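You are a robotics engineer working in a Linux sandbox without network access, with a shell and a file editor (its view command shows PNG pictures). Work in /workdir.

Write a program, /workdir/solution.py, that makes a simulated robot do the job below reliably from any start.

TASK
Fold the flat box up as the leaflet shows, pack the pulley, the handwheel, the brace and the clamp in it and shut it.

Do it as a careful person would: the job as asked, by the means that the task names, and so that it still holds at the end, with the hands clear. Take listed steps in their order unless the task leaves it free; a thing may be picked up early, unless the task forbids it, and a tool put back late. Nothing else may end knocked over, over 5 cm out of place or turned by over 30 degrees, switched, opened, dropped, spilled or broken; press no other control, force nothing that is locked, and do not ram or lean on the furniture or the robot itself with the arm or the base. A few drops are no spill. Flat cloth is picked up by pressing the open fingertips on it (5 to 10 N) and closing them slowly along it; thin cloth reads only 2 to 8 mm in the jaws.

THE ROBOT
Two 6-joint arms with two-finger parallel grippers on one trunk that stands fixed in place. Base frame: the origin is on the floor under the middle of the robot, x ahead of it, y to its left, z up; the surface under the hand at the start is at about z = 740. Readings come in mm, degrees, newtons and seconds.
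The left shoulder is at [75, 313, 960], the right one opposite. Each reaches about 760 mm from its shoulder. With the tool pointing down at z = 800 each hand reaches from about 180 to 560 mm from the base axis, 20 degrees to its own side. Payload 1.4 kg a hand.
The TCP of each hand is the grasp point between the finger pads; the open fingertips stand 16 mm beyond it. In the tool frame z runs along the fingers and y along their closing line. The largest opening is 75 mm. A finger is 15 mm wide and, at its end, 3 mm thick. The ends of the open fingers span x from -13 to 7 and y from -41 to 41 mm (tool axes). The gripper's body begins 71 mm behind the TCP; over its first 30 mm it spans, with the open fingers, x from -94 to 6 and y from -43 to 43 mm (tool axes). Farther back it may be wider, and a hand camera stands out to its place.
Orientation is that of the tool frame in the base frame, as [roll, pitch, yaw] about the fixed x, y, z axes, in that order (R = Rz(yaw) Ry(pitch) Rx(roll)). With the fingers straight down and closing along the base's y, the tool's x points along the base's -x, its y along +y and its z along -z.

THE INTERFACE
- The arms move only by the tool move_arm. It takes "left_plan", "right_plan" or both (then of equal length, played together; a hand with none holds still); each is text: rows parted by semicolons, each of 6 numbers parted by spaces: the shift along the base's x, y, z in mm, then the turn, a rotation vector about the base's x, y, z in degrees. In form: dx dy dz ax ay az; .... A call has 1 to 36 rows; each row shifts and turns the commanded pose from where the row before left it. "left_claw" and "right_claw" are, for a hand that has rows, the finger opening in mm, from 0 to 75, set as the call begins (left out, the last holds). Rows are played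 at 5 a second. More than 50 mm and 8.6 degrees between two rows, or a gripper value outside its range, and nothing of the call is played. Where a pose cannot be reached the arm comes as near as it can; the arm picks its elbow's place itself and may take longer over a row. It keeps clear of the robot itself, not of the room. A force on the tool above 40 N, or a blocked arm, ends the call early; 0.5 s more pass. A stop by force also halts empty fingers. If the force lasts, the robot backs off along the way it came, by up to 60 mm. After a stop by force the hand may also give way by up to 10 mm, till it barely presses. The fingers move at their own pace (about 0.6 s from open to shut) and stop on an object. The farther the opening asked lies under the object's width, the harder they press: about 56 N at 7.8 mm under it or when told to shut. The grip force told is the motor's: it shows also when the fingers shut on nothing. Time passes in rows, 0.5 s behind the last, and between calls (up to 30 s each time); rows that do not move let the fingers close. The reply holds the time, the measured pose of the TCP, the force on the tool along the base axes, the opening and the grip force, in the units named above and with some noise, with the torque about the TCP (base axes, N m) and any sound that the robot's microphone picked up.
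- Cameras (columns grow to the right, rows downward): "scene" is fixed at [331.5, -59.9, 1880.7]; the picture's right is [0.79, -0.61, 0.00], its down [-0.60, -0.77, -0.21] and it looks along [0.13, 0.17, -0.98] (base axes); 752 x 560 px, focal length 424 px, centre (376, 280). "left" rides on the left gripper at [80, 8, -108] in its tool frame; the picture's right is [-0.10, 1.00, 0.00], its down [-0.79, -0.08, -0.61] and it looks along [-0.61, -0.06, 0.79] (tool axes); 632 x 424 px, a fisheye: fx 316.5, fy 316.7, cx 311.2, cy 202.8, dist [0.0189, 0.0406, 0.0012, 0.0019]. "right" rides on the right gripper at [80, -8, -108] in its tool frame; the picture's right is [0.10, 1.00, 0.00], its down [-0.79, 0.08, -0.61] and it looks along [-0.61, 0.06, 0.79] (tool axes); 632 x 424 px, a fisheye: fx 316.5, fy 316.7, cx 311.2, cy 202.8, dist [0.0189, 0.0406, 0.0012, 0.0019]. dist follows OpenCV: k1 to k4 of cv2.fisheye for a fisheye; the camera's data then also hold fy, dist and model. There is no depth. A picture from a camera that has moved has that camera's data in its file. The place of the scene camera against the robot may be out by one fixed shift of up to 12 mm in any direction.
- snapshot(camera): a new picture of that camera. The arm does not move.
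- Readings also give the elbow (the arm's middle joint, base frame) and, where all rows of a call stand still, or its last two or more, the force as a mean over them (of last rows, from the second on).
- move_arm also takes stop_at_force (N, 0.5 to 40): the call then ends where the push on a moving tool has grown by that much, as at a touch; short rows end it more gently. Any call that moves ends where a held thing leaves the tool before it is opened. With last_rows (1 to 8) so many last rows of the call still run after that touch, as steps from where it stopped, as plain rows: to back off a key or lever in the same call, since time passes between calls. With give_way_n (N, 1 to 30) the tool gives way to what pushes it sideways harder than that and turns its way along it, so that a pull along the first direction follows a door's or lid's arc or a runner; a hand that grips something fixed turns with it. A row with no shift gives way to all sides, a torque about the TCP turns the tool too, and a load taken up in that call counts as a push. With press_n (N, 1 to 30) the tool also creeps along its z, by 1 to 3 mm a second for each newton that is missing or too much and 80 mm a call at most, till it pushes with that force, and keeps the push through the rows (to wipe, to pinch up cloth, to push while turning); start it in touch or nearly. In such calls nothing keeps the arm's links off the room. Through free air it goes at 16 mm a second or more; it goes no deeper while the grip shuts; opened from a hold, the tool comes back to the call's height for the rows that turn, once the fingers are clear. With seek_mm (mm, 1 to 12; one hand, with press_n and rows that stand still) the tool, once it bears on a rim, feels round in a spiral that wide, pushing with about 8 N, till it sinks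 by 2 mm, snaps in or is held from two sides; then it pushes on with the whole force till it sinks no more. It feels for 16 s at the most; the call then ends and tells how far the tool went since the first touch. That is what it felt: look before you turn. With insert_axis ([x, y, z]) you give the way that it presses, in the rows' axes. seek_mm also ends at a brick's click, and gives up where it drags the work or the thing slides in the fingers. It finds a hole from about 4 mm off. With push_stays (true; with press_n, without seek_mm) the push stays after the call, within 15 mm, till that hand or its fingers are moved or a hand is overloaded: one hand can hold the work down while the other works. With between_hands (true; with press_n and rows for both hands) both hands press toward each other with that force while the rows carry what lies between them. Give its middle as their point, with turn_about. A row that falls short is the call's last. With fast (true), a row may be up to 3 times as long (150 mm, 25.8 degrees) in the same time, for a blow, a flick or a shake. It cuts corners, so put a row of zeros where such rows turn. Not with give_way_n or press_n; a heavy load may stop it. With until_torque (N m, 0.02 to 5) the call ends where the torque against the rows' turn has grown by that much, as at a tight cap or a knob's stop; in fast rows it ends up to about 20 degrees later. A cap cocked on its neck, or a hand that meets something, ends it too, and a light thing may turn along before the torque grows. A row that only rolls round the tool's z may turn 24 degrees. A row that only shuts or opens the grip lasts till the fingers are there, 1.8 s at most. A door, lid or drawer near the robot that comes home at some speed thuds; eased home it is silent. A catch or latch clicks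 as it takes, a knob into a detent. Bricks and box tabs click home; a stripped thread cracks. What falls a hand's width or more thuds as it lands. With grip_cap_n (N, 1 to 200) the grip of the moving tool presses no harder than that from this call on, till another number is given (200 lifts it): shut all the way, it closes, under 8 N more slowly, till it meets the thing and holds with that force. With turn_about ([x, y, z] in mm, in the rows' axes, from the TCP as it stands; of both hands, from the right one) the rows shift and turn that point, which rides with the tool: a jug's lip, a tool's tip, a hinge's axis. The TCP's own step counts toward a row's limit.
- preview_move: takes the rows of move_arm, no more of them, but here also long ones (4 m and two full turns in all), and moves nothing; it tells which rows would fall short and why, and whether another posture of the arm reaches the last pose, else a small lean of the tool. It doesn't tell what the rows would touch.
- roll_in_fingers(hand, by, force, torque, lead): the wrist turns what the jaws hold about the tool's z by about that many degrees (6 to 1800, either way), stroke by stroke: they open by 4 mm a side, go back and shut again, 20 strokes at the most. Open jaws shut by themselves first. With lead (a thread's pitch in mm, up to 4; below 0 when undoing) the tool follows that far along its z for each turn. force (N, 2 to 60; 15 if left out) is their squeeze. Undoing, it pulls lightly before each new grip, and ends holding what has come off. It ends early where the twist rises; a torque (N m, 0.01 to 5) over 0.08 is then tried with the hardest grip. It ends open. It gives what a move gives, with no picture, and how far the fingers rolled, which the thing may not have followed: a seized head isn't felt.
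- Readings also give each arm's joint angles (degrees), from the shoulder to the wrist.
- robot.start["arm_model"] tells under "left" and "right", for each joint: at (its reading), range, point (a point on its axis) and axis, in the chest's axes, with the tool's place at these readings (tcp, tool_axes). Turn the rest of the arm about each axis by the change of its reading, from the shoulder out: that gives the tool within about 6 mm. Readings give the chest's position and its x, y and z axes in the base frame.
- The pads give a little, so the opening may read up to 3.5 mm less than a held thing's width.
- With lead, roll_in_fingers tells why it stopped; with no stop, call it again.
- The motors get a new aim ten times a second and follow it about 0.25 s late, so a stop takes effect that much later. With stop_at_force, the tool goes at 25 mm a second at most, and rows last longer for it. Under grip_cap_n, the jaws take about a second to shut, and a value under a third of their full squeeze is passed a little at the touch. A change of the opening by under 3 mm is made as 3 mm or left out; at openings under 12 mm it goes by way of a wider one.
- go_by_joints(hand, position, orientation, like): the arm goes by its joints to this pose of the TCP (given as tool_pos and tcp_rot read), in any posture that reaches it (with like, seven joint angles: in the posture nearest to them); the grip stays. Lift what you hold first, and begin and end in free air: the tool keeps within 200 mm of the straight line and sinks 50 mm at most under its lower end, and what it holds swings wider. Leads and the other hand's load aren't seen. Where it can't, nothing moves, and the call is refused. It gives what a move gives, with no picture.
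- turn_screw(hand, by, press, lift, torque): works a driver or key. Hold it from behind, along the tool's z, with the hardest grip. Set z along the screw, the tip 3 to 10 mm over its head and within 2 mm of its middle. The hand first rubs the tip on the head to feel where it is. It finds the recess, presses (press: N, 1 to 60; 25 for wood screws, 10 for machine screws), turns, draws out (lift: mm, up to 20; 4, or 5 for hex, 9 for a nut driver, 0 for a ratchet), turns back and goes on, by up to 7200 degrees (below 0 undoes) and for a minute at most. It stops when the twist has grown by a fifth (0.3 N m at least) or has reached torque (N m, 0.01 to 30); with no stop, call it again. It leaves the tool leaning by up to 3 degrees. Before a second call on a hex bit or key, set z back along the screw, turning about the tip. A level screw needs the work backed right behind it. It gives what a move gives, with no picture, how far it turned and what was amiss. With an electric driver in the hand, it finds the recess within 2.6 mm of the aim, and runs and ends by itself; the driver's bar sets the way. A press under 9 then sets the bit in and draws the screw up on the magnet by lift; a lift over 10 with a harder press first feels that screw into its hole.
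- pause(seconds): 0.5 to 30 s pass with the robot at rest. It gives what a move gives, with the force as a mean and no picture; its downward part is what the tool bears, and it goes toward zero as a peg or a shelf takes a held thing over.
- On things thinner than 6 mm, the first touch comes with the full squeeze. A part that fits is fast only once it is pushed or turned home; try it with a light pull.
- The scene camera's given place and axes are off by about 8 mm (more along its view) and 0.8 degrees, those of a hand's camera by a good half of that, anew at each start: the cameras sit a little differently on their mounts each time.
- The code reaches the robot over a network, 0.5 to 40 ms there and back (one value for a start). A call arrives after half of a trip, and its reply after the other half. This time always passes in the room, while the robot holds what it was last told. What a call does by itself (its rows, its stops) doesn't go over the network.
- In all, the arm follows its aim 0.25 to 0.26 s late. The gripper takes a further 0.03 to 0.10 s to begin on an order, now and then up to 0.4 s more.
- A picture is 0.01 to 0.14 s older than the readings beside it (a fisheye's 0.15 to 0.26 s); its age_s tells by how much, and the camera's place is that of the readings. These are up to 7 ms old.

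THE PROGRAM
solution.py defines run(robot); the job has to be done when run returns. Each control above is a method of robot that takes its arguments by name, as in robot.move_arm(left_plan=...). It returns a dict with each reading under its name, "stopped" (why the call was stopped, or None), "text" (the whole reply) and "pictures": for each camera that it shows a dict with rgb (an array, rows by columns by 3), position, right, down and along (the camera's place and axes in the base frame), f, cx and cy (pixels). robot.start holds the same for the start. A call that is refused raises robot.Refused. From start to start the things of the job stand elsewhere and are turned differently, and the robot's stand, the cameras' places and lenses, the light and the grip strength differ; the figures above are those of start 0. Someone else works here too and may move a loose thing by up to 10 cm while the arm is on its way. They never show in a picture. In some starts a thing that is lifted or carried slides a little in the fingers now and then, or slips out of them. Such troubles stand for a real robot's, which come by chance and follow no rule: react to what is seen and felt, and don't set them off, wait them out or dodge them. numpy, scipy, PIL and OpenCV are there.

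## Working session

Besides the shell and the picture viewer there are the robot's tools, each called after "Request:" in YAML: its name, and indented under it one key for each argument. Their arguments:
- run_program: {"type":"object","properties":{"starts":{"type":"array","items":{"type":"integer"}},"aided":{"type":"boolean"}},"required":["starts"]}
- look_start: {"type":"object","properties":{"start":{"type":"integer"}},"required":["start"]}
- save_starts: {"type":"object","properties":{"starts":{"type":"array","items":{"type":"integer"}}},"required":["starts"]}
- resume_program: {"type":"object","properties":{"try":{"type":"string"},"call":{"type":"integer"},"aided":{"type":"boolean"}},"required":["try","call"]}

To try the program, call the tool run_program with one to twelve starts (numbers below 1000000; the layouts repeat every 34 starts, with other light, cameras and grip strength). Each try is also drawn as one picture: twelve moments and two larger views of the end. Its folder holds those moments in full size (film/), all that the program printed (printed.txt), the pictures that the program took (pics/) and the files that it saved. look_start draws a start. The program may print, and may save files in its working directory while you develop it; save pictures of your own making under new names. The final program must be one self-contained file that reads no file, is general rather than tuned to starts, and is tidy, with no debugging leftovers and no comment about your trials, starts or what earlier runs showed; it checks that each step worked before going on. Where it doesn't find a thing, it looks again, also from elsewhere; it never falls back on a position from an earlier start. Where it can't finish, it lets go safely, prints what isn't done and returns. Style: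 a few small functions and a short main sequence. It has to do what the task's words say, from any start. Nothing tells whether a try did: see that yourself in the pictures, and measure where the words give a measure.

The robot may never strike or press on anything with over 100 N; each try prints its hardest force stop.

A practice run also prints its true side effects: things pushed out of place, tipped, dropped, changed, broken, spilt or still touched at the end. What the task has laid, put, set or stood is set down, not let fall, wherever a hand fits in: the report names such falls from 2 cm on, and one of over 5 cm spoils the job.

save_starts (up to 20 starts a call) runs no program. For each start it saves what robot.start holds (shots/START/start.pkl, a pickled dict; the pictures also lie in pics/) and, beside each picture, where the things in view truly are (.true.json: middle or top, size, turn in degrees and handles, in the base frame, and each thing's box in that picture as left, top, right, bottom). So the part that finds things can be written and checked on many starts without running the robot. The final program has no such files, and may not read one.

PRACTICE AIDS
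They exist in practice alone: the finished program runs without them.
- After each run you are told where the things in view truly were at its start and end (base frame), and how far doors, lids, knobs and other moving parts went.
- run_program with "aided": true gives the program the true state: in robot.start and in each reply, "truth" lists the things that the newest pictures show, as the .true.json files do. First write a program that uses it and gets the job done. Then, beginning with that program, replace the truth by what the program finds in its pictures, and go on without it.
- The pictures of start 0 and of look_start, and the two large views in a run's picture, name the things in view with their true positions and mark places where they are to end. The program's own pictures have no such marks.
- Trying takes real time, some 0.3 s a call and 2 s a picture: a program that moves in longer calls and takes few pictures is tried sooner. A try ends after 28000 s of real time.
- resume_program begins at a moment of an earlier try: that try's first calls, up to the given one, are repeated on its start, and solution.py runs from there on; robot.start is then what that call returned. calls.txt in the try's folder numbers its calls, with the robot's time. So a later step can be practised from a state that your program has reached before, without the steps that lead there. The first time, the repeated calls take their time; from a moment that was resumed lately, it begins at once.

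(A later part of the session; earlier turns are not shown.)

```bash
cd /workdir; wc -l src/*.py; cat dev/mk.sh; cat dev/all.py; cat dev/tail.py; cat src/a_math.py src/b_box.py
```

```text
  134 src/a_math.py
   81 src/b_box.py
  290 src/c_vision.py
  229 src/d_hands.py
   64 src/e_table.py
  244 src/f_survey.py
  138 src/g_crease.py
  199 src/h_walls.py
  171 src/i_lid.py
  146 src/j_pack.py
   80 src/k_main.py
 1776 total
cd /workdir; cat src/*.py dev/tail.py "$@" > solution.py; python3 -m py_compile solution.py
def run(robot):
    go(begin(robot))


# ================= development harness
import pickle, time
np.set_printoptions(precision=1, suppress=True, linewidth=200)
_LOG = open('log.txt', 'w'); _V = open('moves.txt', 'w')
TRUE = {'front': 'front wall', 'rim': 'wall top', 'inner': 'inner wall', 'back': 'back wall', 'lid': 'lid', 'flap': 'lid flap', 'near side': 'right side', 'far side': 'left side',
        'near wing': 'right lid wing', 'far wing': 'left lid wing', 'near front ear': 'right front ear', 'far front ear': 'left front ear', 'near back ear': 'right back ear', 'far back ear': 'left back ear'}
class Spy:
    def __init__(s, robot): s.r = robot; s.start = robot.start; s.n = 0; s.T = {}; s.shown = {}; s.log = []; s.take(robot.start); s.Refused = robot.Refused
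    def take(s, rep):
        new = {t['name']: t for t in rep.get('truth', [])}; s.T.update(new); s.t = rep.get('time_s', getattr(s, 't', 0))
        if 'flat box' in new: s.new = new
    def __getattr__(s, name):
        if name.startswith('_') or name == 'new': raise AttributeError(name)
        def call(**k):
            rep = getattr(s.r, name)(**k); s.n += 1; s.take(rep); return rep
        return call
    def folds(s): return {k: s.T['flat box ' + v]['now'] for k, v in TRUE.items() if 'flat box ' + v in s.T}
    def place(s):
        if not hasattr(s, 'new'): return np.zeros(3)
        b = s.new['flat box']; c = complex(*b['centre'][:2]); M = {'right side': 96.5, 'left side': -96.5, 'front wall': -84j, 'back wall': 84j}
        P = np.array([(v, complex(*s.new['flat box ' + n]['pivot'][:2])) for n, v in M.items() if 'flat box ' + n in s.new] + [(0, c)])
        if len(P) < 4: return np.array([c.real, c.imag, b['yaw']])
        m = P.mean(0); e = np.sum((P[:, 1] - m[1]) * np.conj(P[:, 0] - m[0])); e /= abs(e); c = m[1] - e * m[0]
        return np.array([c.real, c.imag, np.degrees(np.angle(e))])
    def changes(s):
        ch = {k: round(v) for k, v in s.folds().items() if abs(v - s.shown.get(k, 0)) > 1.5}; s.shown.update(ch); return ch or ''
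def trace(job, *a):
    for f in (_LOG, _V): print(job.robot.n, *a, file=f, flush=True)
def trace_move(job, ways):
    import sys
    f = sys._getframe(2)
    while f.f_code.co_name in ('move', 'fly', 'hover', 'home', 'play', 'approach'): f = f.f_back
    extra = [l.strip()[:110] for l in job.now['text'].split('\n') if 'reach' in l or 'heard' in l]; ch = job.robot.changes()
    for h in ways:
        q, qa = ik(h, *job.reading(h))[0], ik(h, *job.aim[h])[0]
        job.robot.log.append((job.robot.n, f.f_code.co_name, h, q, qa, job.now[h + '_contact_force'], job.tip(h)))
        print(job.robot.n, f.f_code.co_name, h[0], job.tip(h).round().astype(int), 'F', job.push(h).round().astype(int), 'w', job.width(h), 'g', round(job.grip(h)), (job.now['stopped'] or '')[:70], extra or '', ch, file=_V, flush=True)
    if job.now['stopped'] or any('reach' in e for e in extra): print(job.robot.n, f.f_code.co_name, 'STOP', (job.now['stopped'] or '')[:70], extra or '', file=_LOG, flush=True)
def trace_look(job, what):
    e = job.belief.x[:3] - job.robot.place(); e[2] = wrap(e[2]); F = job.robot.folds()
    print(job.robot.n, 'look', what, job.belief.x[:3], 'err', e, {k: (round(v), round(F[k])) for k, v in job.box.fold.items() if k in F and abs(v - F[k]) > 3} or '', file=_V, flush=True)
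def checkpoint(job, name):
    spy = job.robot
    pickle.dump(({**{k: v for k, v in job.__dict__.items() if k not in ('robot', 'now', 'belief')}, 'places': {tuple(k): v for k, v in job.places.items()}}, {k: v for k, v in job.now.items() if k != 'pictures'}, {k: v for k, v in job.belief.__dict__.items() if k != 'made'}, spy.n, spy.T, spy.shown), open('cp_%s.pkl' % name.replace(' ', '_'), 'wb'))
    pickle.dump(spy.log, open('log.pkl', 'wb'))
    trace(job, '== %s t=%.0f' % (name, spy.t), spy.place(), {k: round(v) for k, v in spy.folds().items() if abs(v) > 3})
def begin(robot, run=None, name=None):
    spy = Spy(robot)
    if run is None: return Job(spy)
    job = Job.__new__(Job); d, now, b, spy.n, T, spy.shown = pickle.load(open('/workdir/runs/%s/cp_%s.pkl' % (run, name.replace(' ', '_')), 'rb'))
    job.__dict__.update(d); job.robot, job.now, job.belief = spy, now, Belief(); job.belief.__dict__.update(b); spy.T = {**T, **spy.T}
    return job
def brief(v): return v if isinstance(v, str) else [brief(u) for u in v] if np.iterable(v) else round(float(v), 2) if 0 < abs(v) < 1 else round(float(v))
def trace_choice(job, hand, best):
    import sys
    name = sys._getframe(2).f_code.co_name
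    if name not in ('view', 'drag') or best[0] < 5: print(job.robot.n, 'choose', name, hand[0], brief(best[1]), round(best[0]), file=_V, flush=True)
def guarded(job, *steps):
    try:
        for name, step in steps: step(); checkpoint(job, name)
    except Failed as e: trace(job, 'FAILED', e); checkpoint(job, 'failed')
def go(job, after=None, until=None):
    names = [title(*s[1:]) for s in STEPS]; todo = STEPS[names.index(after) + 1 if after else 0:names.index(until) + 1 if until else None]
    job.__dict__.setdefault('places', {})
    try:
        for s in todo: attempt(job, *s); checkpoint(job, title(*s[1:]))
        trace(job, 'ALL DONE')
    except Failed as e: trace(job, 'FAILED', e); checkpoint(job, 'failed')
    except Exception:
        import traceback; trace(job, 'CRASH', traceback.format_exc())
    try: withdraw(job)
    except Failed as e: trace(job, 'HANDS NOT CLEAR', e)
"""Folds the flat box, packs the four parts and shuts it.

Box frame: origin at the middle of the box's floor on the table, +y toward the lid, z up.
Lengths are in mm, angles in degrees, forces in N.
"""
import re
from contextlib import suppress
from itertools import chain, product
from typing import NamedTuple

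import cv2
import numpy as np
from scipy.ndimage import map_coordinates
from scipy.spatial.transform import Rotation

X, Y, Z = np.eye(3)
TABLE = 740.0
SIDE = {'left': 1, 'right': -1}
OTHER = {'left': 'right', 'right': 'left'}
DOWN = np.diag([-1.0, 1.0, -1.0])


class Failed(Exception):
    """A step did not give what it should."""


def need(ok, what):
    if not ok:
        raise Failed(what)


# ---------------------------------------------------------------- geometry and arm model

def rot(axis, deg):
    x, y, z = axis
    K = np.array([[0, -z, y], [z, 0, -x], [-y, x, 0]]) / np.sqrt(x * x + y * y + z * z)
    a = np.radians(deg)
    return np.eye(3) + np.sin(a) * K + (1 - np.cos(a)) * K @ K


def turned(v):
    a = np.linalg.norm(v)
    return rot(v, a) if a > 1e-9 else np.eye(3)


def rotvec(R):
    return np.degrees(Rotation.from_matrix(R).as_rotvec())


def wrap(deg):
    return (deg + 180) % 360 - 180


def upright(yaw):
    """The tool pointing down, its fingers closing along the direction yaw + 90."""
    return rot(Z, yaw) @ DOWN


WRIST_TO_TCP = np.array([44, 0, 166.3])
LOW = np.array([-148, -88, 16, -88, 2, -118])
HIGH = np.array([173, 118, 175, 88, 178, 118])
JOINT_STIFFNESS = np.array([333, 333, 333, 15, 15, 15.0])  # N m per radian


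def fk(hand, q, err=np.zeros(8)):
    """TCP pose at joint angles q; err: shift and tilt of the arm's foot, errors of its lengths."""
    m = SIDE[hand]
    R = turned([err[3], err[4], 0]) @ rot(Z, -m * q[0])
    p = np.array([60, 300.0 * m, 919]) + err[:3] + R @ [20, 0, 41]
    R = R @ rot(Y, q[1])
    p = p + R @ [0, 0, 264 + err[5]]
    R = R @ rot(Y, q[2] - 90)
    p = p + R @ [245 + err[6], 0, 60]
    R = R @ rot(Y, q[3] - 90)
    p = p + R @ [0, 0, -74 - err[7]]
    R = R @ rot(X, m * (q[4] - 90)) @ rot(Z, m * q[5]) @ DOWN
    return p + R @ WRIST_TO_TCP, R


def ik(hand, p, R):
    """Joint angles for a TCP pose, and the margin to the nearest limit (below 0: out of reach)."""
    m = SIDE[hand]
    w = p - R @ WRIST_TO_TCP - [60, 300 * m, 960]
    a = np.arctan2(w[1], w[0])
    L = rot(Z, -np.degrees(a)) @ R
    lean, tilt = np.arcsin(np.clip(L[1, 2], -1, 1)), np.arctan2(L[0, 2], -L[2, 2])
    r, z = np.hypot(w[0], w[1]) - 20 - 74 * np.sin(tilt), w[2] + 74 * np.cos(tilt)
    upper, fore, span = 264.0, np.hypot(245, 60), np.hypot(r, z)
    c = (span ** 2 - upper ** 2 - fore ** 2) / (2 * upper * fore)
    elbow = np.arccos(np.clip(c, -1, 1))
    q2 = np.arctan2(r, z) - np.arctan2(fore * np.sin(elbow), upper + fore * np.cos(elbow))
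    q3 = elbow + np.arctan2(60, 245)
    B = (rot(Y, -np.degrees(tilt)) @ rot(X, np.degrees(lean)) @ DOWN).T @ L
    q = np.degrees([-m * a, q2, q3, np.pi - tilt - q2 - q3, np.pi / 2 + m * lean,
                    -m * np.arctan2(B[1, 0], B[0, 0])])
    return q, min(np.min(q - LOW), np.min(HIGH - q), upper + fore - span)


BULK = np.array([(0, 0, 16), (-47, 0, -25), (98, 0, -105), *product((-94, 6), (-43, 43), (-66, -100))])  # of a gripper
TRUNK_FRONT, TRUNK_TOP = 166.0, 862.0


def body_gap(hand, p, R):
    """How far the gripper is from the robot's trunk, shoulder and mast."""
    x, y, z = (p + BULK @ R.T).T
    shoulder = np.maximum(np.hypot(x - 60, y - 300 * SIDE[hand]) - 72, z - 1120)
    return min(*np.maximum(x - TRUNK_FRONT, z - TRUNK_TOP), *shoulder, *np.hypot(x, y) - 90)


def leeway(hand, p, R):
    return min(ik(hand, p, R)[1], body_gap(hand, p, R))


def kept_clear(hand, p, R):
    """A pose, moved ahead as far as it takes to pass the robot's body."""
    ahead = next((x for x in range(0, 80, 5) if body_gap(hand, p + x * X, R) > 15), 0)
    return p + ahead * X, R


def drawn_in(hand, p, R):
    """Joint angles for a pose that is moved toward the arm's foot as far as it takes to keep the elbow bent."""
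    inward = np.r_[[60, 300 * SIDE[hand]] - p[:2], 0]
    nearer = (ik(hand, p + k * inward, R)[0] for k in np.arange(0, 0.25, 0.01))
    return np.clip(next((q for q in nearer if q[2] > 30), ik(hand, p, R)[0]), LOW + 3, HIGH - 3)


def jacobian(hand, q, point):
    """How a point of the tool moves with each joint, in m per radian."""
    def place(angles):
        p, R = fk(hand, angles)
        return p + R @ point
    here = place(q)
    return np.array([place(q + 0.01 * e) - here for e in np.eye(6)]).T / np.radians(10)


# ---------------------------------------------------------------- the box as hinged panels

def mirrored(points):
    return [(-x, y) for x, y in points[::-1]]


def whole(half):
    return half + mirrored(half)


# name: parent, a point on the hinge, the way the panel lies from it, outline (all on the flat blank)
PANELS = {
    'floor': (None, None, None, whole([(96.5, -84), (96.5, 84)])),
    'front': ('floor', (0, -84), (0, -1), whole([(97.3, -132.5), (97.3, -84)])),
    'rim': ('front', (0, -132.5), (0, -1), whole([(94, -139), (94, -132.5)])),
    'inner': ('rim', (0, -139), (0, -1), whole([(37, -186), (38, -189), (68, -189), (69, -186), (91, -186), (94, -139)])),
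    'back': ('floor', (0, 84), (0, 1), whole([(96.6, 84), (96.6, 132)])),
    'lid': ('back', (0, 132), (0, 1), whole([(93.5, 132), (93.5, 290)])),
    'flap': ('lid', (0, 290), (0, 1), whole([(87, 290), (75, 329.2)])),
}
for s, end, flip in ((1, 'near', list), (-1, 'far', mirrored)):
    PANELS.update({
        end + ' side': ('floor', (96.5 * s, 0), (s, 0), flip([(96.5, -81), (144.7, -81), (144.7, 81), (96.5, 81)])),
        end + ' front ear': (end + ' side', (120 * s, -81), (0, -1),
                             flip([(100.2, -81), (100.2, -139.8), (133.2, -139.9), (143, -120), (143, -81)])),
        end + ' back ear': (end + ' side', (120 * s, 81), (0, 1),
                            flip([(100.2, 81), (142.8, 81), (142.7, 118), (133, 136.2), (100.2, 136.2)])),
        end + ' wing': ('lid', (93.5 * s, 200), (s, 0),
                        flip([(93.5, 139), (103, 141), (113, 148), (122, 163), (132, 184), (131.6, 270), (93.5, 284)])),
    })
FOLDS = list(PANELS)[1:]


def rim_samples(outline, gap=5.0):
    """Points along an outline, and the outline's direction at each."""
    points, ways = [], []
    for a, b in zip(np.array(outline, float), np.roll(outline, -1, 0)):
        length = np.linalg.norm(b - a)
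        n = max(1, int(length / gap))
        points += [a + (b - a) * (k + 0.5) / n for k in range(n)]
        ways += [(b - a) / length] * n
    return np.c_[points, np.zeros(len(points))], np.c_[ways, np.zeros(len(ways))]


RIMS = {name: rim_samples(panel[3]) for name, panel in PANELS.items()}
OWNER = np.concatenate([[name] * len(RIMS[name][0]) for name in PANELS])


def carried_by(name):
    return [name] + [c for child, panel in PANELS.items() if panel[0] == name for c in carried_by(child)]


MOVES_WITH = {name: np.isin(OWNER, carried_by(name)) for name in FOLDS}


class Box:
    """The box's place and fold angles; called with a point of the box frame, it gives that in the base frame."""

    def __init__(self, state):
        self.centre, self.yaw = np.array([state[0], state[1], TABLE]), state[2]
        self.R = rot(Z, self.yaw)
        self.fold = dict(zip(FOLDS, state[3:]))
        self.frames, self.hinges = {'floor': (self(0, 0, 1.5), self.R)}, {}
        for name in FOLDS:
            parent, point, way, _ = PANELS[name]
            origin, R = self.frames[parent]
            point, axis = np.array([*point, 0.0]), np.array([way[1], -way[0], 0.0])
            Q = rot(axis, self.fold[name])
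            self.frames[name] = origin + R @ (point - Q @ point), R @ Q
            self.hinges[name] = origin + R @ point, R @ axis

    def __call__(self, x, y, z):
        return self.centre + self.R @ [x, y, z]

    def rims(self):
        """Points on all panels' rims, with the rim's direction and the panel's normal at each."""
        parts = [(origin + RIMS[name][0] @ R.T, RIMS[name][1] @ R.T, np.tile(R[:, 2], (len(RIMS[name][0]), 1)))
                 for name, (origin, R) in self.frames.items()]
        return [np.concatenate(part) for part in zip(*parts)]
```

```bash
cd /workdir; cat src/c_vision.py
```

```text
# ---------------------------------------------------------------- pictures

MOUNT = {hand: (np.array([79.8, 7.8 * m, -107.7]),
                Rotation.from_matrix([[-0.0974 * m, 0.9952, 0], [-0.787, -0.077 * m, -0.6121],
                                      [-0.6092, -0.0596 * m, 0.7908]]).as_matrix()) for hand, m in SIDE.items()}
FINGERTIP = np.array([5.8, 1.7, 16.0])  # the corner of a fingertip that tops it in the hand camera's picture


class Picture:
    """A picture with its lens, and what in it is card (+1), bare table (-1) or neither (0)."""

    def __init__(self, name, data, white=None):
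        self.name, self.data = name, data
        self.place = np.array(data['position'], float)
        self.axes = Rotation.from_matrix([data['right'], data['down'], data['along']]).as_matrix()
        rgb = data['rgb'].astype(np.float32)
        self.blue = cv2.GaussianBlur(rgb[..., 2], (0, 0), 0.6)
        log = np.log(cv2.GaussianBlur(rgb, (0, 0), 0.9) + 4)
        self.light = np.exp(log.mean(2))
        orange = log[..., 1] - log[..., 2]
        burnt = (log[..., 0] > np.log(253)) & (orange > 0.6) & (orange < 1.05)
        log[burnt, 0] = np.maximum(log[..., 0], log[..., 1] + orange)[burnt]
        colour = np.dstack([log[..., 0] - log[..., 2], log[..., 1] - (log[..., 0] + log[..., 2]) / 2])
        if white is None:
            bright = (self.light > np.percentile(self.light, 70)) & (np.abs(colour[..., 0] - 0.09) < 0.22)
            white = np.median(colour[bright], 0)
        self.white, self.colour = white, colour - white
        warm, green = self.colour[..., 0], self.colour[..., 1]
        card = (warm > 0.21) & (warm < 0.75) & (np.abs(green - 0.05) < 0.09) & (self.light > 22)
        self.kind = card.astype(np.float32) - ((warm <= 0.21) & (self.light > 62))
        if name != 'scene':
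            self.kind[320:] = 0
            R = self.axes.T @ MOUNT[name][1]
            self.joints = ik(name, self.place - R @ MOUNT[name][0], R)[0]

    def pixels(self, v):
        """Pixels of points given in the camera's frame."""
        d = self.data
        if 'dist' not in d:
            return v[..., :2] / v[..., 2:] * d['f'] + [d['cx'] - 0.5, d['cy'] - 0.5]
        r = np.hypot(v[..., 0], v[..., 1]) + 1e-9
        a = np.minimum(np.arctan2(r, v[..., 2]), 1.55)
        a = a * (1 + sum(k * a ** (2 * i + 2) for i, k in enumerate(d['dist'])))
        return v[..., :2] * (a / r)[..., None] * [d['f'], d['fy']] + [d['cx'] - 0.5, d['cy'] - 0.5]

    def read(self, image, uv):
        return map_coordinates(image, [uv[..., 1], uv[..., 0]], order=1)

    def drawn(self, outlines):
        """Mask of the panels, given the pixels of their rims."""
        mask = np.zeros(self.kind.shape, np.uint8)
        for uv in outlines:
            for name in PANELS:
                cv2.fillPoly(mask, [np.round(uv[OWNER == name] * 8).astype(np.int32)], 1, shift=3)
        return mask

    def card_edges(self, uv, outward, reach):
        """How far out from each point the nearest edge from card to table lies, and where one was found."""
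        steps = np.arange(-reach.max() - 5, reach.max() + 5.5).round()
        kind = self.read(self.kind, uv[:, None] + outward[:, None] * steps[:, None])
        edge = (kind[:, :-7] > 0.5) & (kind[:, 2:-5] > 0.5) & (kind[:, 5:-2] < -0.5) & (kind[:, 7:] < -0.5)
        middle = steps[:-7] + 3.5
        cost = np.where(edge & (np.abs(middle) <= reach[:, None]), np.abs(middle), np.inf)
        found, rough = np.isfinite(cost.min(1)), middle[cost.argmin(1)]
        fine = rough[:, None] + np.arange(-4, 4.1, 0.5)
        blue = self.read(self.blue, uv[:, None] + outward[:, None] * fine[..., None])
        rise = blue[:, 2:] - blue[:, :-2]
        rows, k = np.arange(len(uv)), rise[:, 1:-1].argmax(1) + 1
        a, b, c = rise[rows, k - 1], rise[rows, k], rise[rows, k + 1]
        shift = fine[rows, k + 1] + 0.25 * np.clip((a - c) / np.minimum(a - 2 * b + c, -1e-6), -2, 2)
        return shift, found & (b > 3)

    def fingertip(self, near):
        """The top of the dark finger that ends near a pixel, or None where its background is dark too."""
        u, v = np.round(near).astype(int) - [30, 28]
        patch = cv2.resize(self.data['rgb'][v:v + 68, u:u + 60].max(2).astype(np.float32), None, fx=4, fy=4)
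        patch = cv2.GaussianBlur(patch, (0, 0), 2)
        level = (np.median(patch[:60]) + np.percentile(patch[-40:], 15)) / 2
        for _ in range(2):
            count, labels, stats, _ = cv2.connectedComponentsWithStats((patch < level).astype(np.uint8))
            if count < 2:
                return None
            finger = labels == 1 + stats[1:, 4].argmax()
            top, widths = finger.any(1).argmax(), finger.sum(1)
            if not (14 < top < 210 and widths[top + 16] < 46 and 52 < widths[top + 60] < 92):
                return None
            middle = np.nonzero(finger[top:top + 8])[1].mean()
            level = (patch[top - 12, int(middle)] + patch[top + 20, int(middle)]) / 2
        return np.array([u + (middle + 0.5) / 4 - 0.5, v + top / 4 - 0.5])


# ---------------------------------------------------------------- what is known of box, cameras and arms

PLACE, ANGLES, SCENE = np.arange(3), np.arange(3, 3 + len(FOLDS)), np.arange(17, 23)
ARM = {'left': np.arange(23, 49), 'right': np.arange(49, 75)}  # joint offsets, foot and lengths, camera mount, play
PLAY = np.array([0.12, 0.1, 0.15, 0.3, 0.3, 0.4])
AGREES = 0.55  # the share of the box's outline that a picture has to bear out


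class Belief:
    """One Kalman filter over the box's place and folds and the errors of cameras and arms."""

    def __init__(self):
        arm = np.r_[0.6, 0.8, 1, 2.5, 2, 2.5, 4, 3, 3, 0.25, 0.25, 1.5, 2, 1.5, 4, 4, 6, 0.4, 0.4, 0.4, PLAY]
        self.x = np.zeros(75)
        self.P = np.diag(np.r_[15, 15, 3, [0.3] * len(FOLDS), 10, 10, 12, 0.8, 0.8, 0.8, arm, arm] ** 2)
        self.joints, self.white, self.made, self.locked = {}, {}, (None, None), {}

    @property
    def box(self):
        if not np.array_equal(self.made[0], self.x[:17]):
            self.made = self.x[:17].copy(), Box(self.x[:17])
        return self.made[1]

    def loosen(self, which, spread):
        self.P[which, which] += np.square(spread)

    def expect(self, folds, spread):
        """Take it that these folds now stand at about these angles."""
        for name, angle in folds.items():
            i = ANGLES[FOLDS.index(name)]
            self.P[i], self.P[:, i] = 0, 0
            self.x[i], self.P[i, i] = angle, spread ** 2

    def true_pose(self, hand, q, x=None):
        e = (self.x if x is None else x)[ARM[hand]]
        return fk(hand, q + e[:6] + e[20:], e[6:14])

    def camera(self, pic, x=None):
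        """Place and axes of the camera that took a picture."""
        x = self.x if x is None else x
        if pic.name == 'scene':
            return pic.place + x[SCENE[:3]], turned(x[SCENE[3:]]) @ pic.axes
        p, R = self.true_pose(pic.name, pic.joints, x)
        e, (place, axes) = x[ARM[pic.name][14:20]], MOUNT[pic.name]
        return p + R @ (place + e[:3]), turned(e[3:]) @ axes @ R.T

    def project(self, pic, points):
        place, axes = self.camera(pic)
        return pic.pixels((points - place) @ axes.T)

    def picture(self, name, data):
        pic = Picture(name, data, self.white.get(name))
        self.white[name] = pic.white
        if name != 'scene':
            keep = np.exp(-np.abs(pic.joints - self.joints.get(name, pic.joints)).max() / 25) * 0.95
            play, self.joints[name] = ARM[name][20:], pic.joints
            self.x[play] *= keep
            self.P[play] *= keep
            self.P[:, play] *= keep
            self.loosen(play, PLAY * np.sqrt(1 - keep ** 2))
        return pic

    def outline(self, pic, x):
        """The box's outline in a picture: pixels, outward normals, and how each point moves with the state."""
        box, (place, axes) = Box(x[:17]), self.camera(pic, x)
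        points, ways, normals = box.rims()

        def seen(p):
            return pic.pixels((p - place) @ axes.T)
        faces = seen(points + 1.5 * normals), seen(points - 1.5 * normals)
        mask = pic.drawn(faces).astype(np.float32)
        along = seen(points + 0.5 * ways) - seen(points - 0.5 * ways)
        across = along[:, ::-1] * [1, -1] / (np.linalg.norm(along, axis=1)[:, None] + 1e-9)
        index, outward = np.tile(np.arange(len(points)), 2), np.r_[across, -across]
        upper = (((faces[0] - faces[1])[index] * outward).sum(1) > 0)[:, None]
        uv = np.where(upper, faces[0][index], faces[1][index])
        free = sum(pic.read(mask, uv + k * outward) for k in (2, 4, 7)) < 0.3
        size = (632, 318) if pic.name != 'scene' else pic.kind.shape[::-1]
        free &= (uv > 6).all(1) & (uv < np.subtract(size, 6)).all(1)
        index, outward, uv = index[free], outward[free], uv[free]
        points = points[index] + np.where(upper[free], 1.5, -1.5) * normals[index]
        slope = np.stack([((seen(points + 0.1 * e) - uv) * outward).sum(1) * 10 for e in np.eye(3)], 1)
        H = np.zeros((len(uv), len(x)))
        H[:, :2] = slope[:, :2]
        H[:, 2] = np.radians((np.cross(Z, points - box.centre) * slope).sum(1))
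        for i, name in zip(ANGLES, FOLDS):
            point, axis = box.hinges[name]
            H[:, i] = np.radians((np.cross(axis, points - point) * slope).sum(1)) * MOVES_WITH[name][index]
        for i in SCENE if pic.name == 'scene' else ARM[pic.name]:
            place2, axes2 = self.camera(pic, x + 0.01 * np.eye(len(x))[i])
            H[:, i] = (((points - place2) @ axes2.T @ axes + place - points) * slope).sum(1) * 100
        return uv, outward, H

    def fit(self, pic):
        """Take in a picture's outline of the box if it agrees; gives the share of the outline that does."""
        x, known = self.x, np.linalg.inv(self.P)
        for shrink in (1, 1, 0.6, 0.35, 0.2, 0.1, 0.05, 0, 0):
            uv, outward, H = self.outline(pic, x)
            if len(uv) < 12:
                return 0.0
            reach = np.clip(3 * shrink * np.sqrt(np.einsum('ij,jk,ik->i', H, self.P, H, optimize=True)), 3.5, 70)
            shift, found = pic.card_edges(uv, outward, reach)
            if found.sum() < 12:
                return 0.0
            A, r, scale = H[found], shift[found], np.maximum(reach[found] / 6, 0.6)
            step = np.zeros(len(x))
            for k in range(4):
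                weight = 1 / (1 + ((r - A @ step) / (scale * (3 if k == 0 else 1))) ** 2) / (2.5 * scale) ** 2
                information = known + (A.T * weight) @ A
                step = np.linalg.solve(information, A.T @ (weight * r) - known @ (x - self.x))
            x = x + step
        inside, outside, blue_in, blue_out = (pic.read(layer, uv + k * outward)
                                              for layer in (pic.kind, pic.blue) for k in (-3, 4))
        telling = (inside != 0) & (outside != 0) & ((inside < 0) | (outside > 0) | (blue_out > blue_in + 12))
        good = (np.abs(r - A @ step) < 1.5).sum()
        share = good / max(telling.sum(), good, 22)
        if share > AGREES:
            self.x, self.P = x, np.linalg.inv(information)
        return share

    def fit_fingertips(self, pic, width):
        """Take in where a hand's camera sees its own fingertips; gives how many it saw."""
        mount, count = ARM[pic.name][14:20], 0
        for finger in (1, -1):
            def seen(e):
                tip = (FINGERTIP + width / 2 * Y) * [1, finger, 1]
                return pic.pixels(turned(e[3:]) @ MOUNT[pic.name][1] @ (tip - MOUNT[pic.name][0] - e[:3]))
            e = self.x[mount]
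            found = pic.fingertip(seen(e))
            if found is not None:
                H = np.zeros((2, len(self.x)))
                H[:, mount] = np.array([seen(e + 0.01 * k) - seen(e) for k in np.eye(6)]).T * 100
                S, miss = H @ self.P @ H.T + np.eye(2), found - seen(e)
                if miss @ np.linalg.solve(S, miss) < 20:
                    gain = self.P @ H.T @ np.linalg.inv(S)
                    self.x, self.P, count = self.x + gain @ miss, self.P - gain @ H @ self.P, count + 1
        return count

    def from_above(self, pic, image, height=3.0):
        """A picture's layer laid out on the table: 4 mm cells, rows along x from 0, columns along y from -800."""
        xs, ys = np.meshgrid(np.arange(0, 1000, 4.0), np.arange(-800, 600, 4.0), indexing='ij')
        uv = self.project(pic, np.dstack([xs, ys, np.full_like(xs, TABLE + height)])).astype(np.float32)
        return cv2.remap(image, uv[..., 0], uv[..., 1], cv2.INTER_LINEAR)

    def search(self, pics, turns):
        """Set the box's place to where, among these turns, its shape covers the most card in the pictures."""
        kind = np.clip(sum(self.from_above(pic, pic.kind) for pic in pics), -1, 1)
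        kind, best = np.pad(kind, 90), (-np.inf,)
        for yaw in turns:
            box = Box(np.r_[self.x[:2], yaw, self.x[ANGLES]])
            points, eye = box.rims()[0], self.camera(pics[0])[0]
            points = eye + (points - eye) * (eye[2] - TABLE - 3) / (eye[2] - points[:, 2:])
            shape = np.zeros((181, 181), np.uint8)
            for name in PANELS:
                cv2.fillPoly(shape, [np.round((points - box.centre)[OWNER == name][:, 1::-1] / 4 + 90).astype(np.int32)], 1)
            pattern = 2 * shape.astype(np.float32) - cv2.dilate(shape, np.ones((9, 9), np.uint8))
            _, score, _, (j, i) = cv2.minMaxLoc(cv2.matchTemplate(kind, pattern, cv2.TM_CCORR))
            best = max(best, (score / shape.sum(), 4 * i, 4 * j - 800, yaw))
        self.P[PLACE], self.P[:, PLACE] = 0, 0
        self.x[PLACE] = best[1:]
        self.loosen(PLACE, [20, 20, 3])
        return best[0]

    def search_fold(self, pic, name, angles):
        """Set a fold to the angle, of these, at which the box's shape agrees best with a picture."""
        def score(angle):
            x = self.x[:17].copy()
            x[ANGLES[FOLDS.index(name)]] = angle
            points, _, normals = Box(x).rims()
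            mask = pic.drawn([self.project(pic, points + k * normals) for k in (1.5, -1.5)])
            return pic.kind[mask > 0].sum() - 0.5 * abs(angle - self.box.fold[name])
        self.expect({name: max(angles, key=score)}, 6)

    def match(self, pic, folds):
        """Takes in a picture, doubting ever more of what was believed; tells whether it shows the box.

        folds: the angles that some folds may have come to.
        """
        before, fits = (self.x.copy(), self.P.copy()), []
        any_fold = {name: self.box.fold[name] + np.arange(-45, 46, 5) for name in FOLDS if name not in self.locked}
        for spread, sought, doubt in ((0.5, folds, 0), (6, folds, 0.04), (None, folds, 0.08), (3, any_fold | folds, 0.2)):
            self.x, self.P = map(np.copy, before)
            if spread:
                self.loosen(PLACE, [spread, spread, spread / 4])
            else:
                self.search([pic], self.box.yaw + np.arange(-40, 41, 2))
            for _ in range(2 if sought else 1):
                for name, angles in sought.items():
                    self.search_fold(pic, name, angles)
                share = self.fit(pic)
            fits.append((share - doubt, self.x, self.P))
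            share, x, P = max(fits, key=lambda fit: fit[0])
            if share > (0.8 if spread else AGREES):
                break
        self.x, self.P = (x, P) if share > AGREES else before
        self.told = '%.2f/%s' % (share, spread)  # dev
        return share > AGREES
```

```bash
cd /workdir; cat src/d_hands.py src/e_table.py
```

```text
# ---------------------------------------------------------------- moving and looking

class Touch(NamedTuple):
    """A fingertip's place, the tool's axes and its push, in the box frame."""
    point: tuple
    R: np.ndarray
    force: tuple = (0, 0, 0)
    finger: float = 0.0  # where that tip is on the closing line
    spill: float = 0.0  # how far from it, along that line, the push acts

    def by(self, shift):
        return self._replace(point=np.add(self.point, shift))

    def pushing(self, *force):
        return self._replace(force=force)


class Plane:
    """Touches in an upright plane through a point of the box frame; the fingers close along its way."""

    def __init__(self, origin, way, flip, lean):
        self.origin, self.way = np.array([*origin, 0.0]), np.array([*way, 0.0])
        self.R = rot(self.way, lean) @ upright(np.degrees(np.arctan2(way[1], way[0])) - 90 * flip)
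        self.flip = flip

    def __call__(self, x, z, pitch, finger=0.0, force=(0, 0), spill=0.0):
        """x, finger and the force's first part count along the way; at a positive pitch the tips point that way."""
        return Touch(self.origin + x * self.way + (z - 0.5) * Z, rot(np.cross(self.way, Z), pitch) @ self.R,
                     force[0] * self.way + force[1] * Z, self.flip * finger, self.flip * spill)

    def tip(self, job, hand, finger):
        place = job.tip(hand, self.flip * finger) - self.origin
        return place @ self.way, place[2]


GIVE = 0.11  # mm per N that the fingers yield unseen by the motors
SLACK = np.array([0.25, 0.3, 0.35, 0.35, 0.35, 0.4])  # how far friction keeps each joint behind its aim


class Job:
    """The robot, the pose last asked of each hand, and what is believed of the box."""

    def __init__(self, robot):
        self.robot, self.now, self.belief = robot, dict(robot.start), Belief()
        self.aim = {hand: self.reading(hand) for hand in SIDE}
        self.parts, self.places, self.edge, self.room, self.clicks = {}, {}, None, np.inf, 0

    @property
    def box(self):
        return self.belief.box

    def reading(self, hand):
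        return (np.array(self.now[hand + '_tool_pos'], float),
                Rotation.from_euler('xyz', self.now[hand + '_tcp_rot'], degrees=True).as_matrix())

    def width(self, hand):
        return self.now[hand + '_gripper_width']

    def grip(self, hand):
        return self.now[hand + '_grip_force']

    def push(self, hand):
        return -self.box.R.T @ self.now[hand + '_contact_force']

    def tip(self, hand, finger=0.0):
        """Where a fingertip is, in the box frame."""
        p, R = self.belief.true_pose(hand, ik(hand, *self.reading(hand))[0])
        return self.box.R.T @ (p + R @ [0, finger, 16] - self.box.centre)

    def command(self, hand, touch):
        """The pose to ask for so that the soft arm ends at a touch."""
        box, finger = self.box, np.array([0, touch.finger, 16])
        force, R = box.R @ touch.force, box.R @ touch.R
        p = box(*touch.point) + GIVE * force - R @ finger
        ask = p, R
        for _ in range(2):
            got = self.belief.true_pose(hand, ik(hand, *ask)[0])
            ask = ask[0] + p - got[0], R @ got[1].T @ ask[1]
        if not force.any():
            return ask
        q = ik(hand, *ask)[0]
        bent = fk(hand, q + np.degrees(jacobian(hand, q, finger + touch.spill * Y).T @ force / JOINT_STIFFNESS))
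        return bent[0] + ask[0] - fk(hand, q)[0], bent[1]

    def margin(self, hand, touches):
        return min(leeway(hand, *self.command(hand, touch)) for touch in touches)

    def choose(self, hand, options, touches, enough=6):
        """The first of the options whose touches are well within reach, or else the nearest to that."""
        best = (-np.inf, None)
        for option in options:
            best = max(best, (self.margin(hand, touches(*option)), option), key=lambda pair: pair[0])
            if best[0] >= enough:
                break
        trace_choice(self, hand, best)  # dev
        return best[1]

    def plane(self, hand, touches):
        """The plane along the box's middle, from front to back, leaned so that a hand reaches some touches."""
        options = [((0, 0), (0, 1), -1, lean) for lean in (0, 10, 20, 30, 40)]
        return Plane(*self.choose(hand, options, lambda *option: touches(Plane(*option))))

    def play(self, ways, step, turn, hold, **settings):
        """Takes the hands through poses; tells whether they got to the end."""
        rows, leads_to = {hand: [] for hand in ways}, []
        for k in range(max(map(len, ways.values()))):
            legs = {}
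            for hand, way in ways.items():
                (p0, R0), (p, R) = self.aim[hand], way[min(k, len(way) - 1)]
                legs[hand], self.aim[hand] = np.r_[p - p0, rotvec(R @ R0.T)], (p, R)
            n = 1 + int(max(max(np.linalg.norm(d[:3]) / step, np.linalg.norm(d[3:]) / turn) for d in legs.values()))
            leads_to += [k] * n
            for hand, leg in legs.items():
                rows[hand] += [' '.join(f'{v:.3f}' for v in leg / n)] * n
        leads_to += leads_to[-1:] * hold
        for i in range(0, len(leads_to), 36):
            plans = {h + '_plan': '; '.join((rows[h] + ['0 0 0 0 0 0'] * hold)[i:i + 36]) for h in ways}
            self.now.update(self.robot.move_arm(**plans, **settings))
            self.clicks += self.now['text'].count('click')
            trace_move(self, ways)  # dev
            stopped, wanted = self.now['stopped'], dict(self.aim)
            if stopped or 'out of reach' in self.now['text']:
                self.aim.update({h: self.reading(h) for h in (SIDE if stopped else ways)})
                slipped = re.search(r'row (\d+).*left the tool', stopped or '')
                if not slipped:
                    return False
                k = leads_to[min(i + int(slipped[1]), len(leads_to)) - 1]
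                return self.play({h: ways.get(h, [])[k:] or [wanted[h]] for h in SIDE}, step, turn, hold, **settings)
        return True

    def move(self, hand, touches, claw=None, cap=200, step=10, turn=8, hold=0, other=None):
        """Takes a hand through touches, and with it the other hand through its own."""
        ways = {hand: [self.command(hand, touch) for touch in touches]}
        if other:
            ways[OTHER[hand]] = [self.command(OTHER[hand], touch) for touch in other]
        grip = {} if claw is None else {hand + '_claw': float(np.clip(claw, 0, 75)), 'grip_cap_n': cap}
        done = self.play(ways, step, turn, hold, **grip)
        need(not self.now['stopped'], 'a hand has met something')
        return done

    def feel(self, hand, touch):
        """Sets the fingertips down lightly; tells how much higher than a touch they find what is there."""
        for z in (5, 2, -1, -4):
            self.move(hand, [touch.by((z + 3) * Z), touch.by(z * Z).pushing(0, 0, -6)], step=8)
            if self.push(hand)[2] < -8:
                break
        return (self.tip(hand, touch.finger) - 0.06 * self.push(hand) - touch.point)[2]

    def wait(self, seconds):
        self.now.update(self.robot.pause(seconds=seconds))

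    def fly(self, hand, pose, claw=None, height=120):
        """Takes a hand up, by its joints across, and down to a pose in free air."""
        def rise(p, R):
            lift = max(TABLE + height - p[2], 0)
            return [drawn_in(hand, p + k * lift * Z, R) for k in ((0.5, 1) if lift else (0,))]
        grip = {} if claw is None else {hand + '_claw': claw, 'grip_cap_n': 200}
        if hand == 'right':
            height = max(height, self.box.rims()[0][:, 2].max() - TABLE + 60)
        for _ in range(2):
            up, down = rise(*self.aim[hand]), rise(*pose)[::-1]
            across = np.linspace(up[-1], down[0], int(np.abs(down[0] - up[-1]).max() / 7) + 2)[1:-1]
            way = [*(fk(hand, q) for q in up), *(kept_clear(hand, *fk(hand, q)) for q in across),
                   *(fk(hand, q) for q in down), pose]
            if self.play({hand: way}, 48, 8.4, 1, **grip):
                q = ik(hand, *self.reading(hand))[0]
                self.aim[hand] = fk(hand, q + np.clip(ik(hand, *pose)[0] - q, -SLACK, SLACK))
                return
            need(not self.now['stopped'], f'the {hand} hand has met something')
            if np.linalg.norm(self.aim[hand][0] - pose[0]) < 20:
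                return
        raise Failed(f'the {hand} hand does not get through')

    def hover(self, hand, touch, claw=None, height=120):
        self.fly(hand, self.command(hand, touch), claw, height)

    def home(self, hand, height=120):
        place = np.array([250, 500.0 * SIDE[hand], 940])
        if np.linalg.norm(self.aim[hand][0] - place) > 30:
            self.fly(hand, (place, upright(30 * SIDE[hand])), height=height)

    def picture(self, camera):
        if camera in SIDE:
            self.wait(0.5)  # a picture is older than its readings, so the arm has to be at rest
        return self.belief.picture(camera, self.robot.snapshot(camera=camera)['pictures'][camera])

    def look(self, camera, folds=None):
        """Brings the belief up to date from a new picture, and gives that."""
        pic = self.picture(camera)
        seen = self.belief.match(pic, folds or {})
        trace_look(self, camera + ' ' + self.belief.told)  # dev
        need(seen, 'the box is not as expected')
        return pic

    def approach(self, hand, touch, claw, height=120):
        """Brings a hand to a touch in free air and makes sure from there where the box is."""
        for _ in range(3):
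            self.hover(hand, touch, claw, height)
            before = self.box(*touch.point)
            self.look(hand)
            shift = np.linalg.norm(self.box(*touch.point) - before)
            need(shift < 35, 'the box has been moved')
            if shift < 12:
                return

    def spot(self, place):
        """A place on the table in the box frame."""
        return self.box.R.T @ ([*place, TABLE] - self.box.centre)

    def riding(self, touch, pose):
        """Where a touch on the box comes to when the box is brought to a pose."""
        R = rot(Z, pose[2] - self.box.yaw)
        return Touch(self.spot(pose[:2]) + R @ touch.point, R @ touch.R)

    def heading(self, hand, spot):
        """The direction from an arm's foot to a spot, in the box frame."""
        x, y = spot - self.spot((60, 300 * SIDE[hand]))[:2]
        return np.degrees(np.arctan2(y, x))

    def view(self, hand, target, ways, height=130, lean=0):
        """A touch from which the hand's camera looks at a spot of the box frame, along one of these directions."""
        outward = rot(Z, self.heading(hand, target)) @ X

        def poses(tilt, way):
            point = [*target, height] - 90 * rot(Z, way) @ X - 2 * tilt * outward
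            return [Touch(point, rot(np.cross(outward, Z), tilt) @ rot(outward, lean) @ upright(way))]
        return poses(*self.choose(hand, product((0, 10, -10, 20, 35, 50), ways), poses, 9))[0]


# ---------------------------------------------------------------- what lies on the table

PARTS = {'pulley': (1.27, 0.0), 'handwheel': (-0.86, 0.41), 'brace': (-0.58, -0.46), 'clamp': (1.23, 0.40)}
PART_TOP, TRAY_SIZE = 22.0, 170.0


def cells(points):
    """Columns and rows of base-frame points in a view from above."""
    return np.round((np.asarray(points)[..., 1::-1] + [800, 0]) / 4).astype(np.int32)


def coloured_like(pic, part):
    """Which pixels of a picture have a part's colour, strong or pale."""
    colour = np.array(PARTS[part]) * [1, 2]
    seen = pic.colour * [1, 2]
    strength = seen @ colour / (colour @ colour)
    off = np.linalg.norm(seen - strength[..., None] * colour, axis=2)
    return ((strength > 0.5) & (off < 0.1 + 0.25 * strength) & (pic.light > 18)).astype(np.float32)


def spots_of(belief, pic, part):
    """Middles of the patches in a picture that have a part's colour and size."""
    mask = (belief.from_above(pic, coloured_like(pic, part), PART_TOP - 4) > 0.4).astype(np.uint8)
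    mask = cv2.morphologyEx(mask, cv2.MORPH_CLOSE, np.ones((4, 4), np.uint8), anchor=(1, 1))
    _, _, stats, middles = cv2.connectedComponentsWithStats(mask)
    return [np.array([4 * v, 4 * u - 800]) for (u, v), (_, _, w, h, area) in zip(middles, stats)
            if area > 15 and 6 < max(w, h) < 21]


def parts_in(belief, pic):
    """The places of the four parts if a picture shows them together, else None."""
    groups = np.array(list(product(*(spots_of(belief, pic, part) for part in PARTS))))
    if len(groups):
        spread = np.linalg.norm(groups - groups.mean(1, keepdims=True), axis=2).max(1)
        if spread.min() < 130:
            return dict(zip(PARTS, groups[spread.argmin()]))
    return None


def front_edge(belief, pics):
    """The x at which the bright table top begins."""
    light = np.hstack([belief.from_above(pic, np.where(pic.kind > 0, 0, pic.light), 0)[:, 75:275] for pic in pics])
    with np.errstate(all='ignore'):
        rise = np.where((light[6:] > 62) & (light[:-6] > 5), np.log(light[6:] / light[:-6]), np.nan)[:85]
    steep = np.array([(row > 0.2).sum() / max(np.isfinite(row).sum(), 40) for row in rise])
    return 4.0 * np.nonzero(steep >= 0.8 * min(steep.max(), 0.7))[0].max() + 4


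def coloured_cells(belief, pic):
    """The cells in which a picture shows neither table nor card, but something of strong colour."""
    warm, green = pic.colour[..., 0], pic.colour[..., 1]
    odd = ((warm > 0.85) | (warm < -0.4) | (np.abs(green) > 0.25)) & (pic.light > 20)
    odd = belief.from_above(pic, odd.astype(np.float32), 10) > 0.6
    return cv2.morphologyEx(odd.astype(np.uint8), cv2.MORPH_OPEN, np.ones((3, 3), np.uint8))


def clutter_in(belief, pics, parts):
    """Cells that coloured things, the parts' tray or the robot's stand take up."""
    clutter = np.max([coloured_cells(belief, pic) for pic in pics], 0)
    middle, _, turn = cv2.minAreaRect(cells(list(parts.values())))
    corners = cv2.boxPoints((middle, (TRAY_SIZE / 4, TRAY_SIZE / 4), turn))
    return cv2.fillPoly(cv2.circle(clutter, (200, 0), 22, 1, -1), [corners.round().astype(np.int32)], 1)
```

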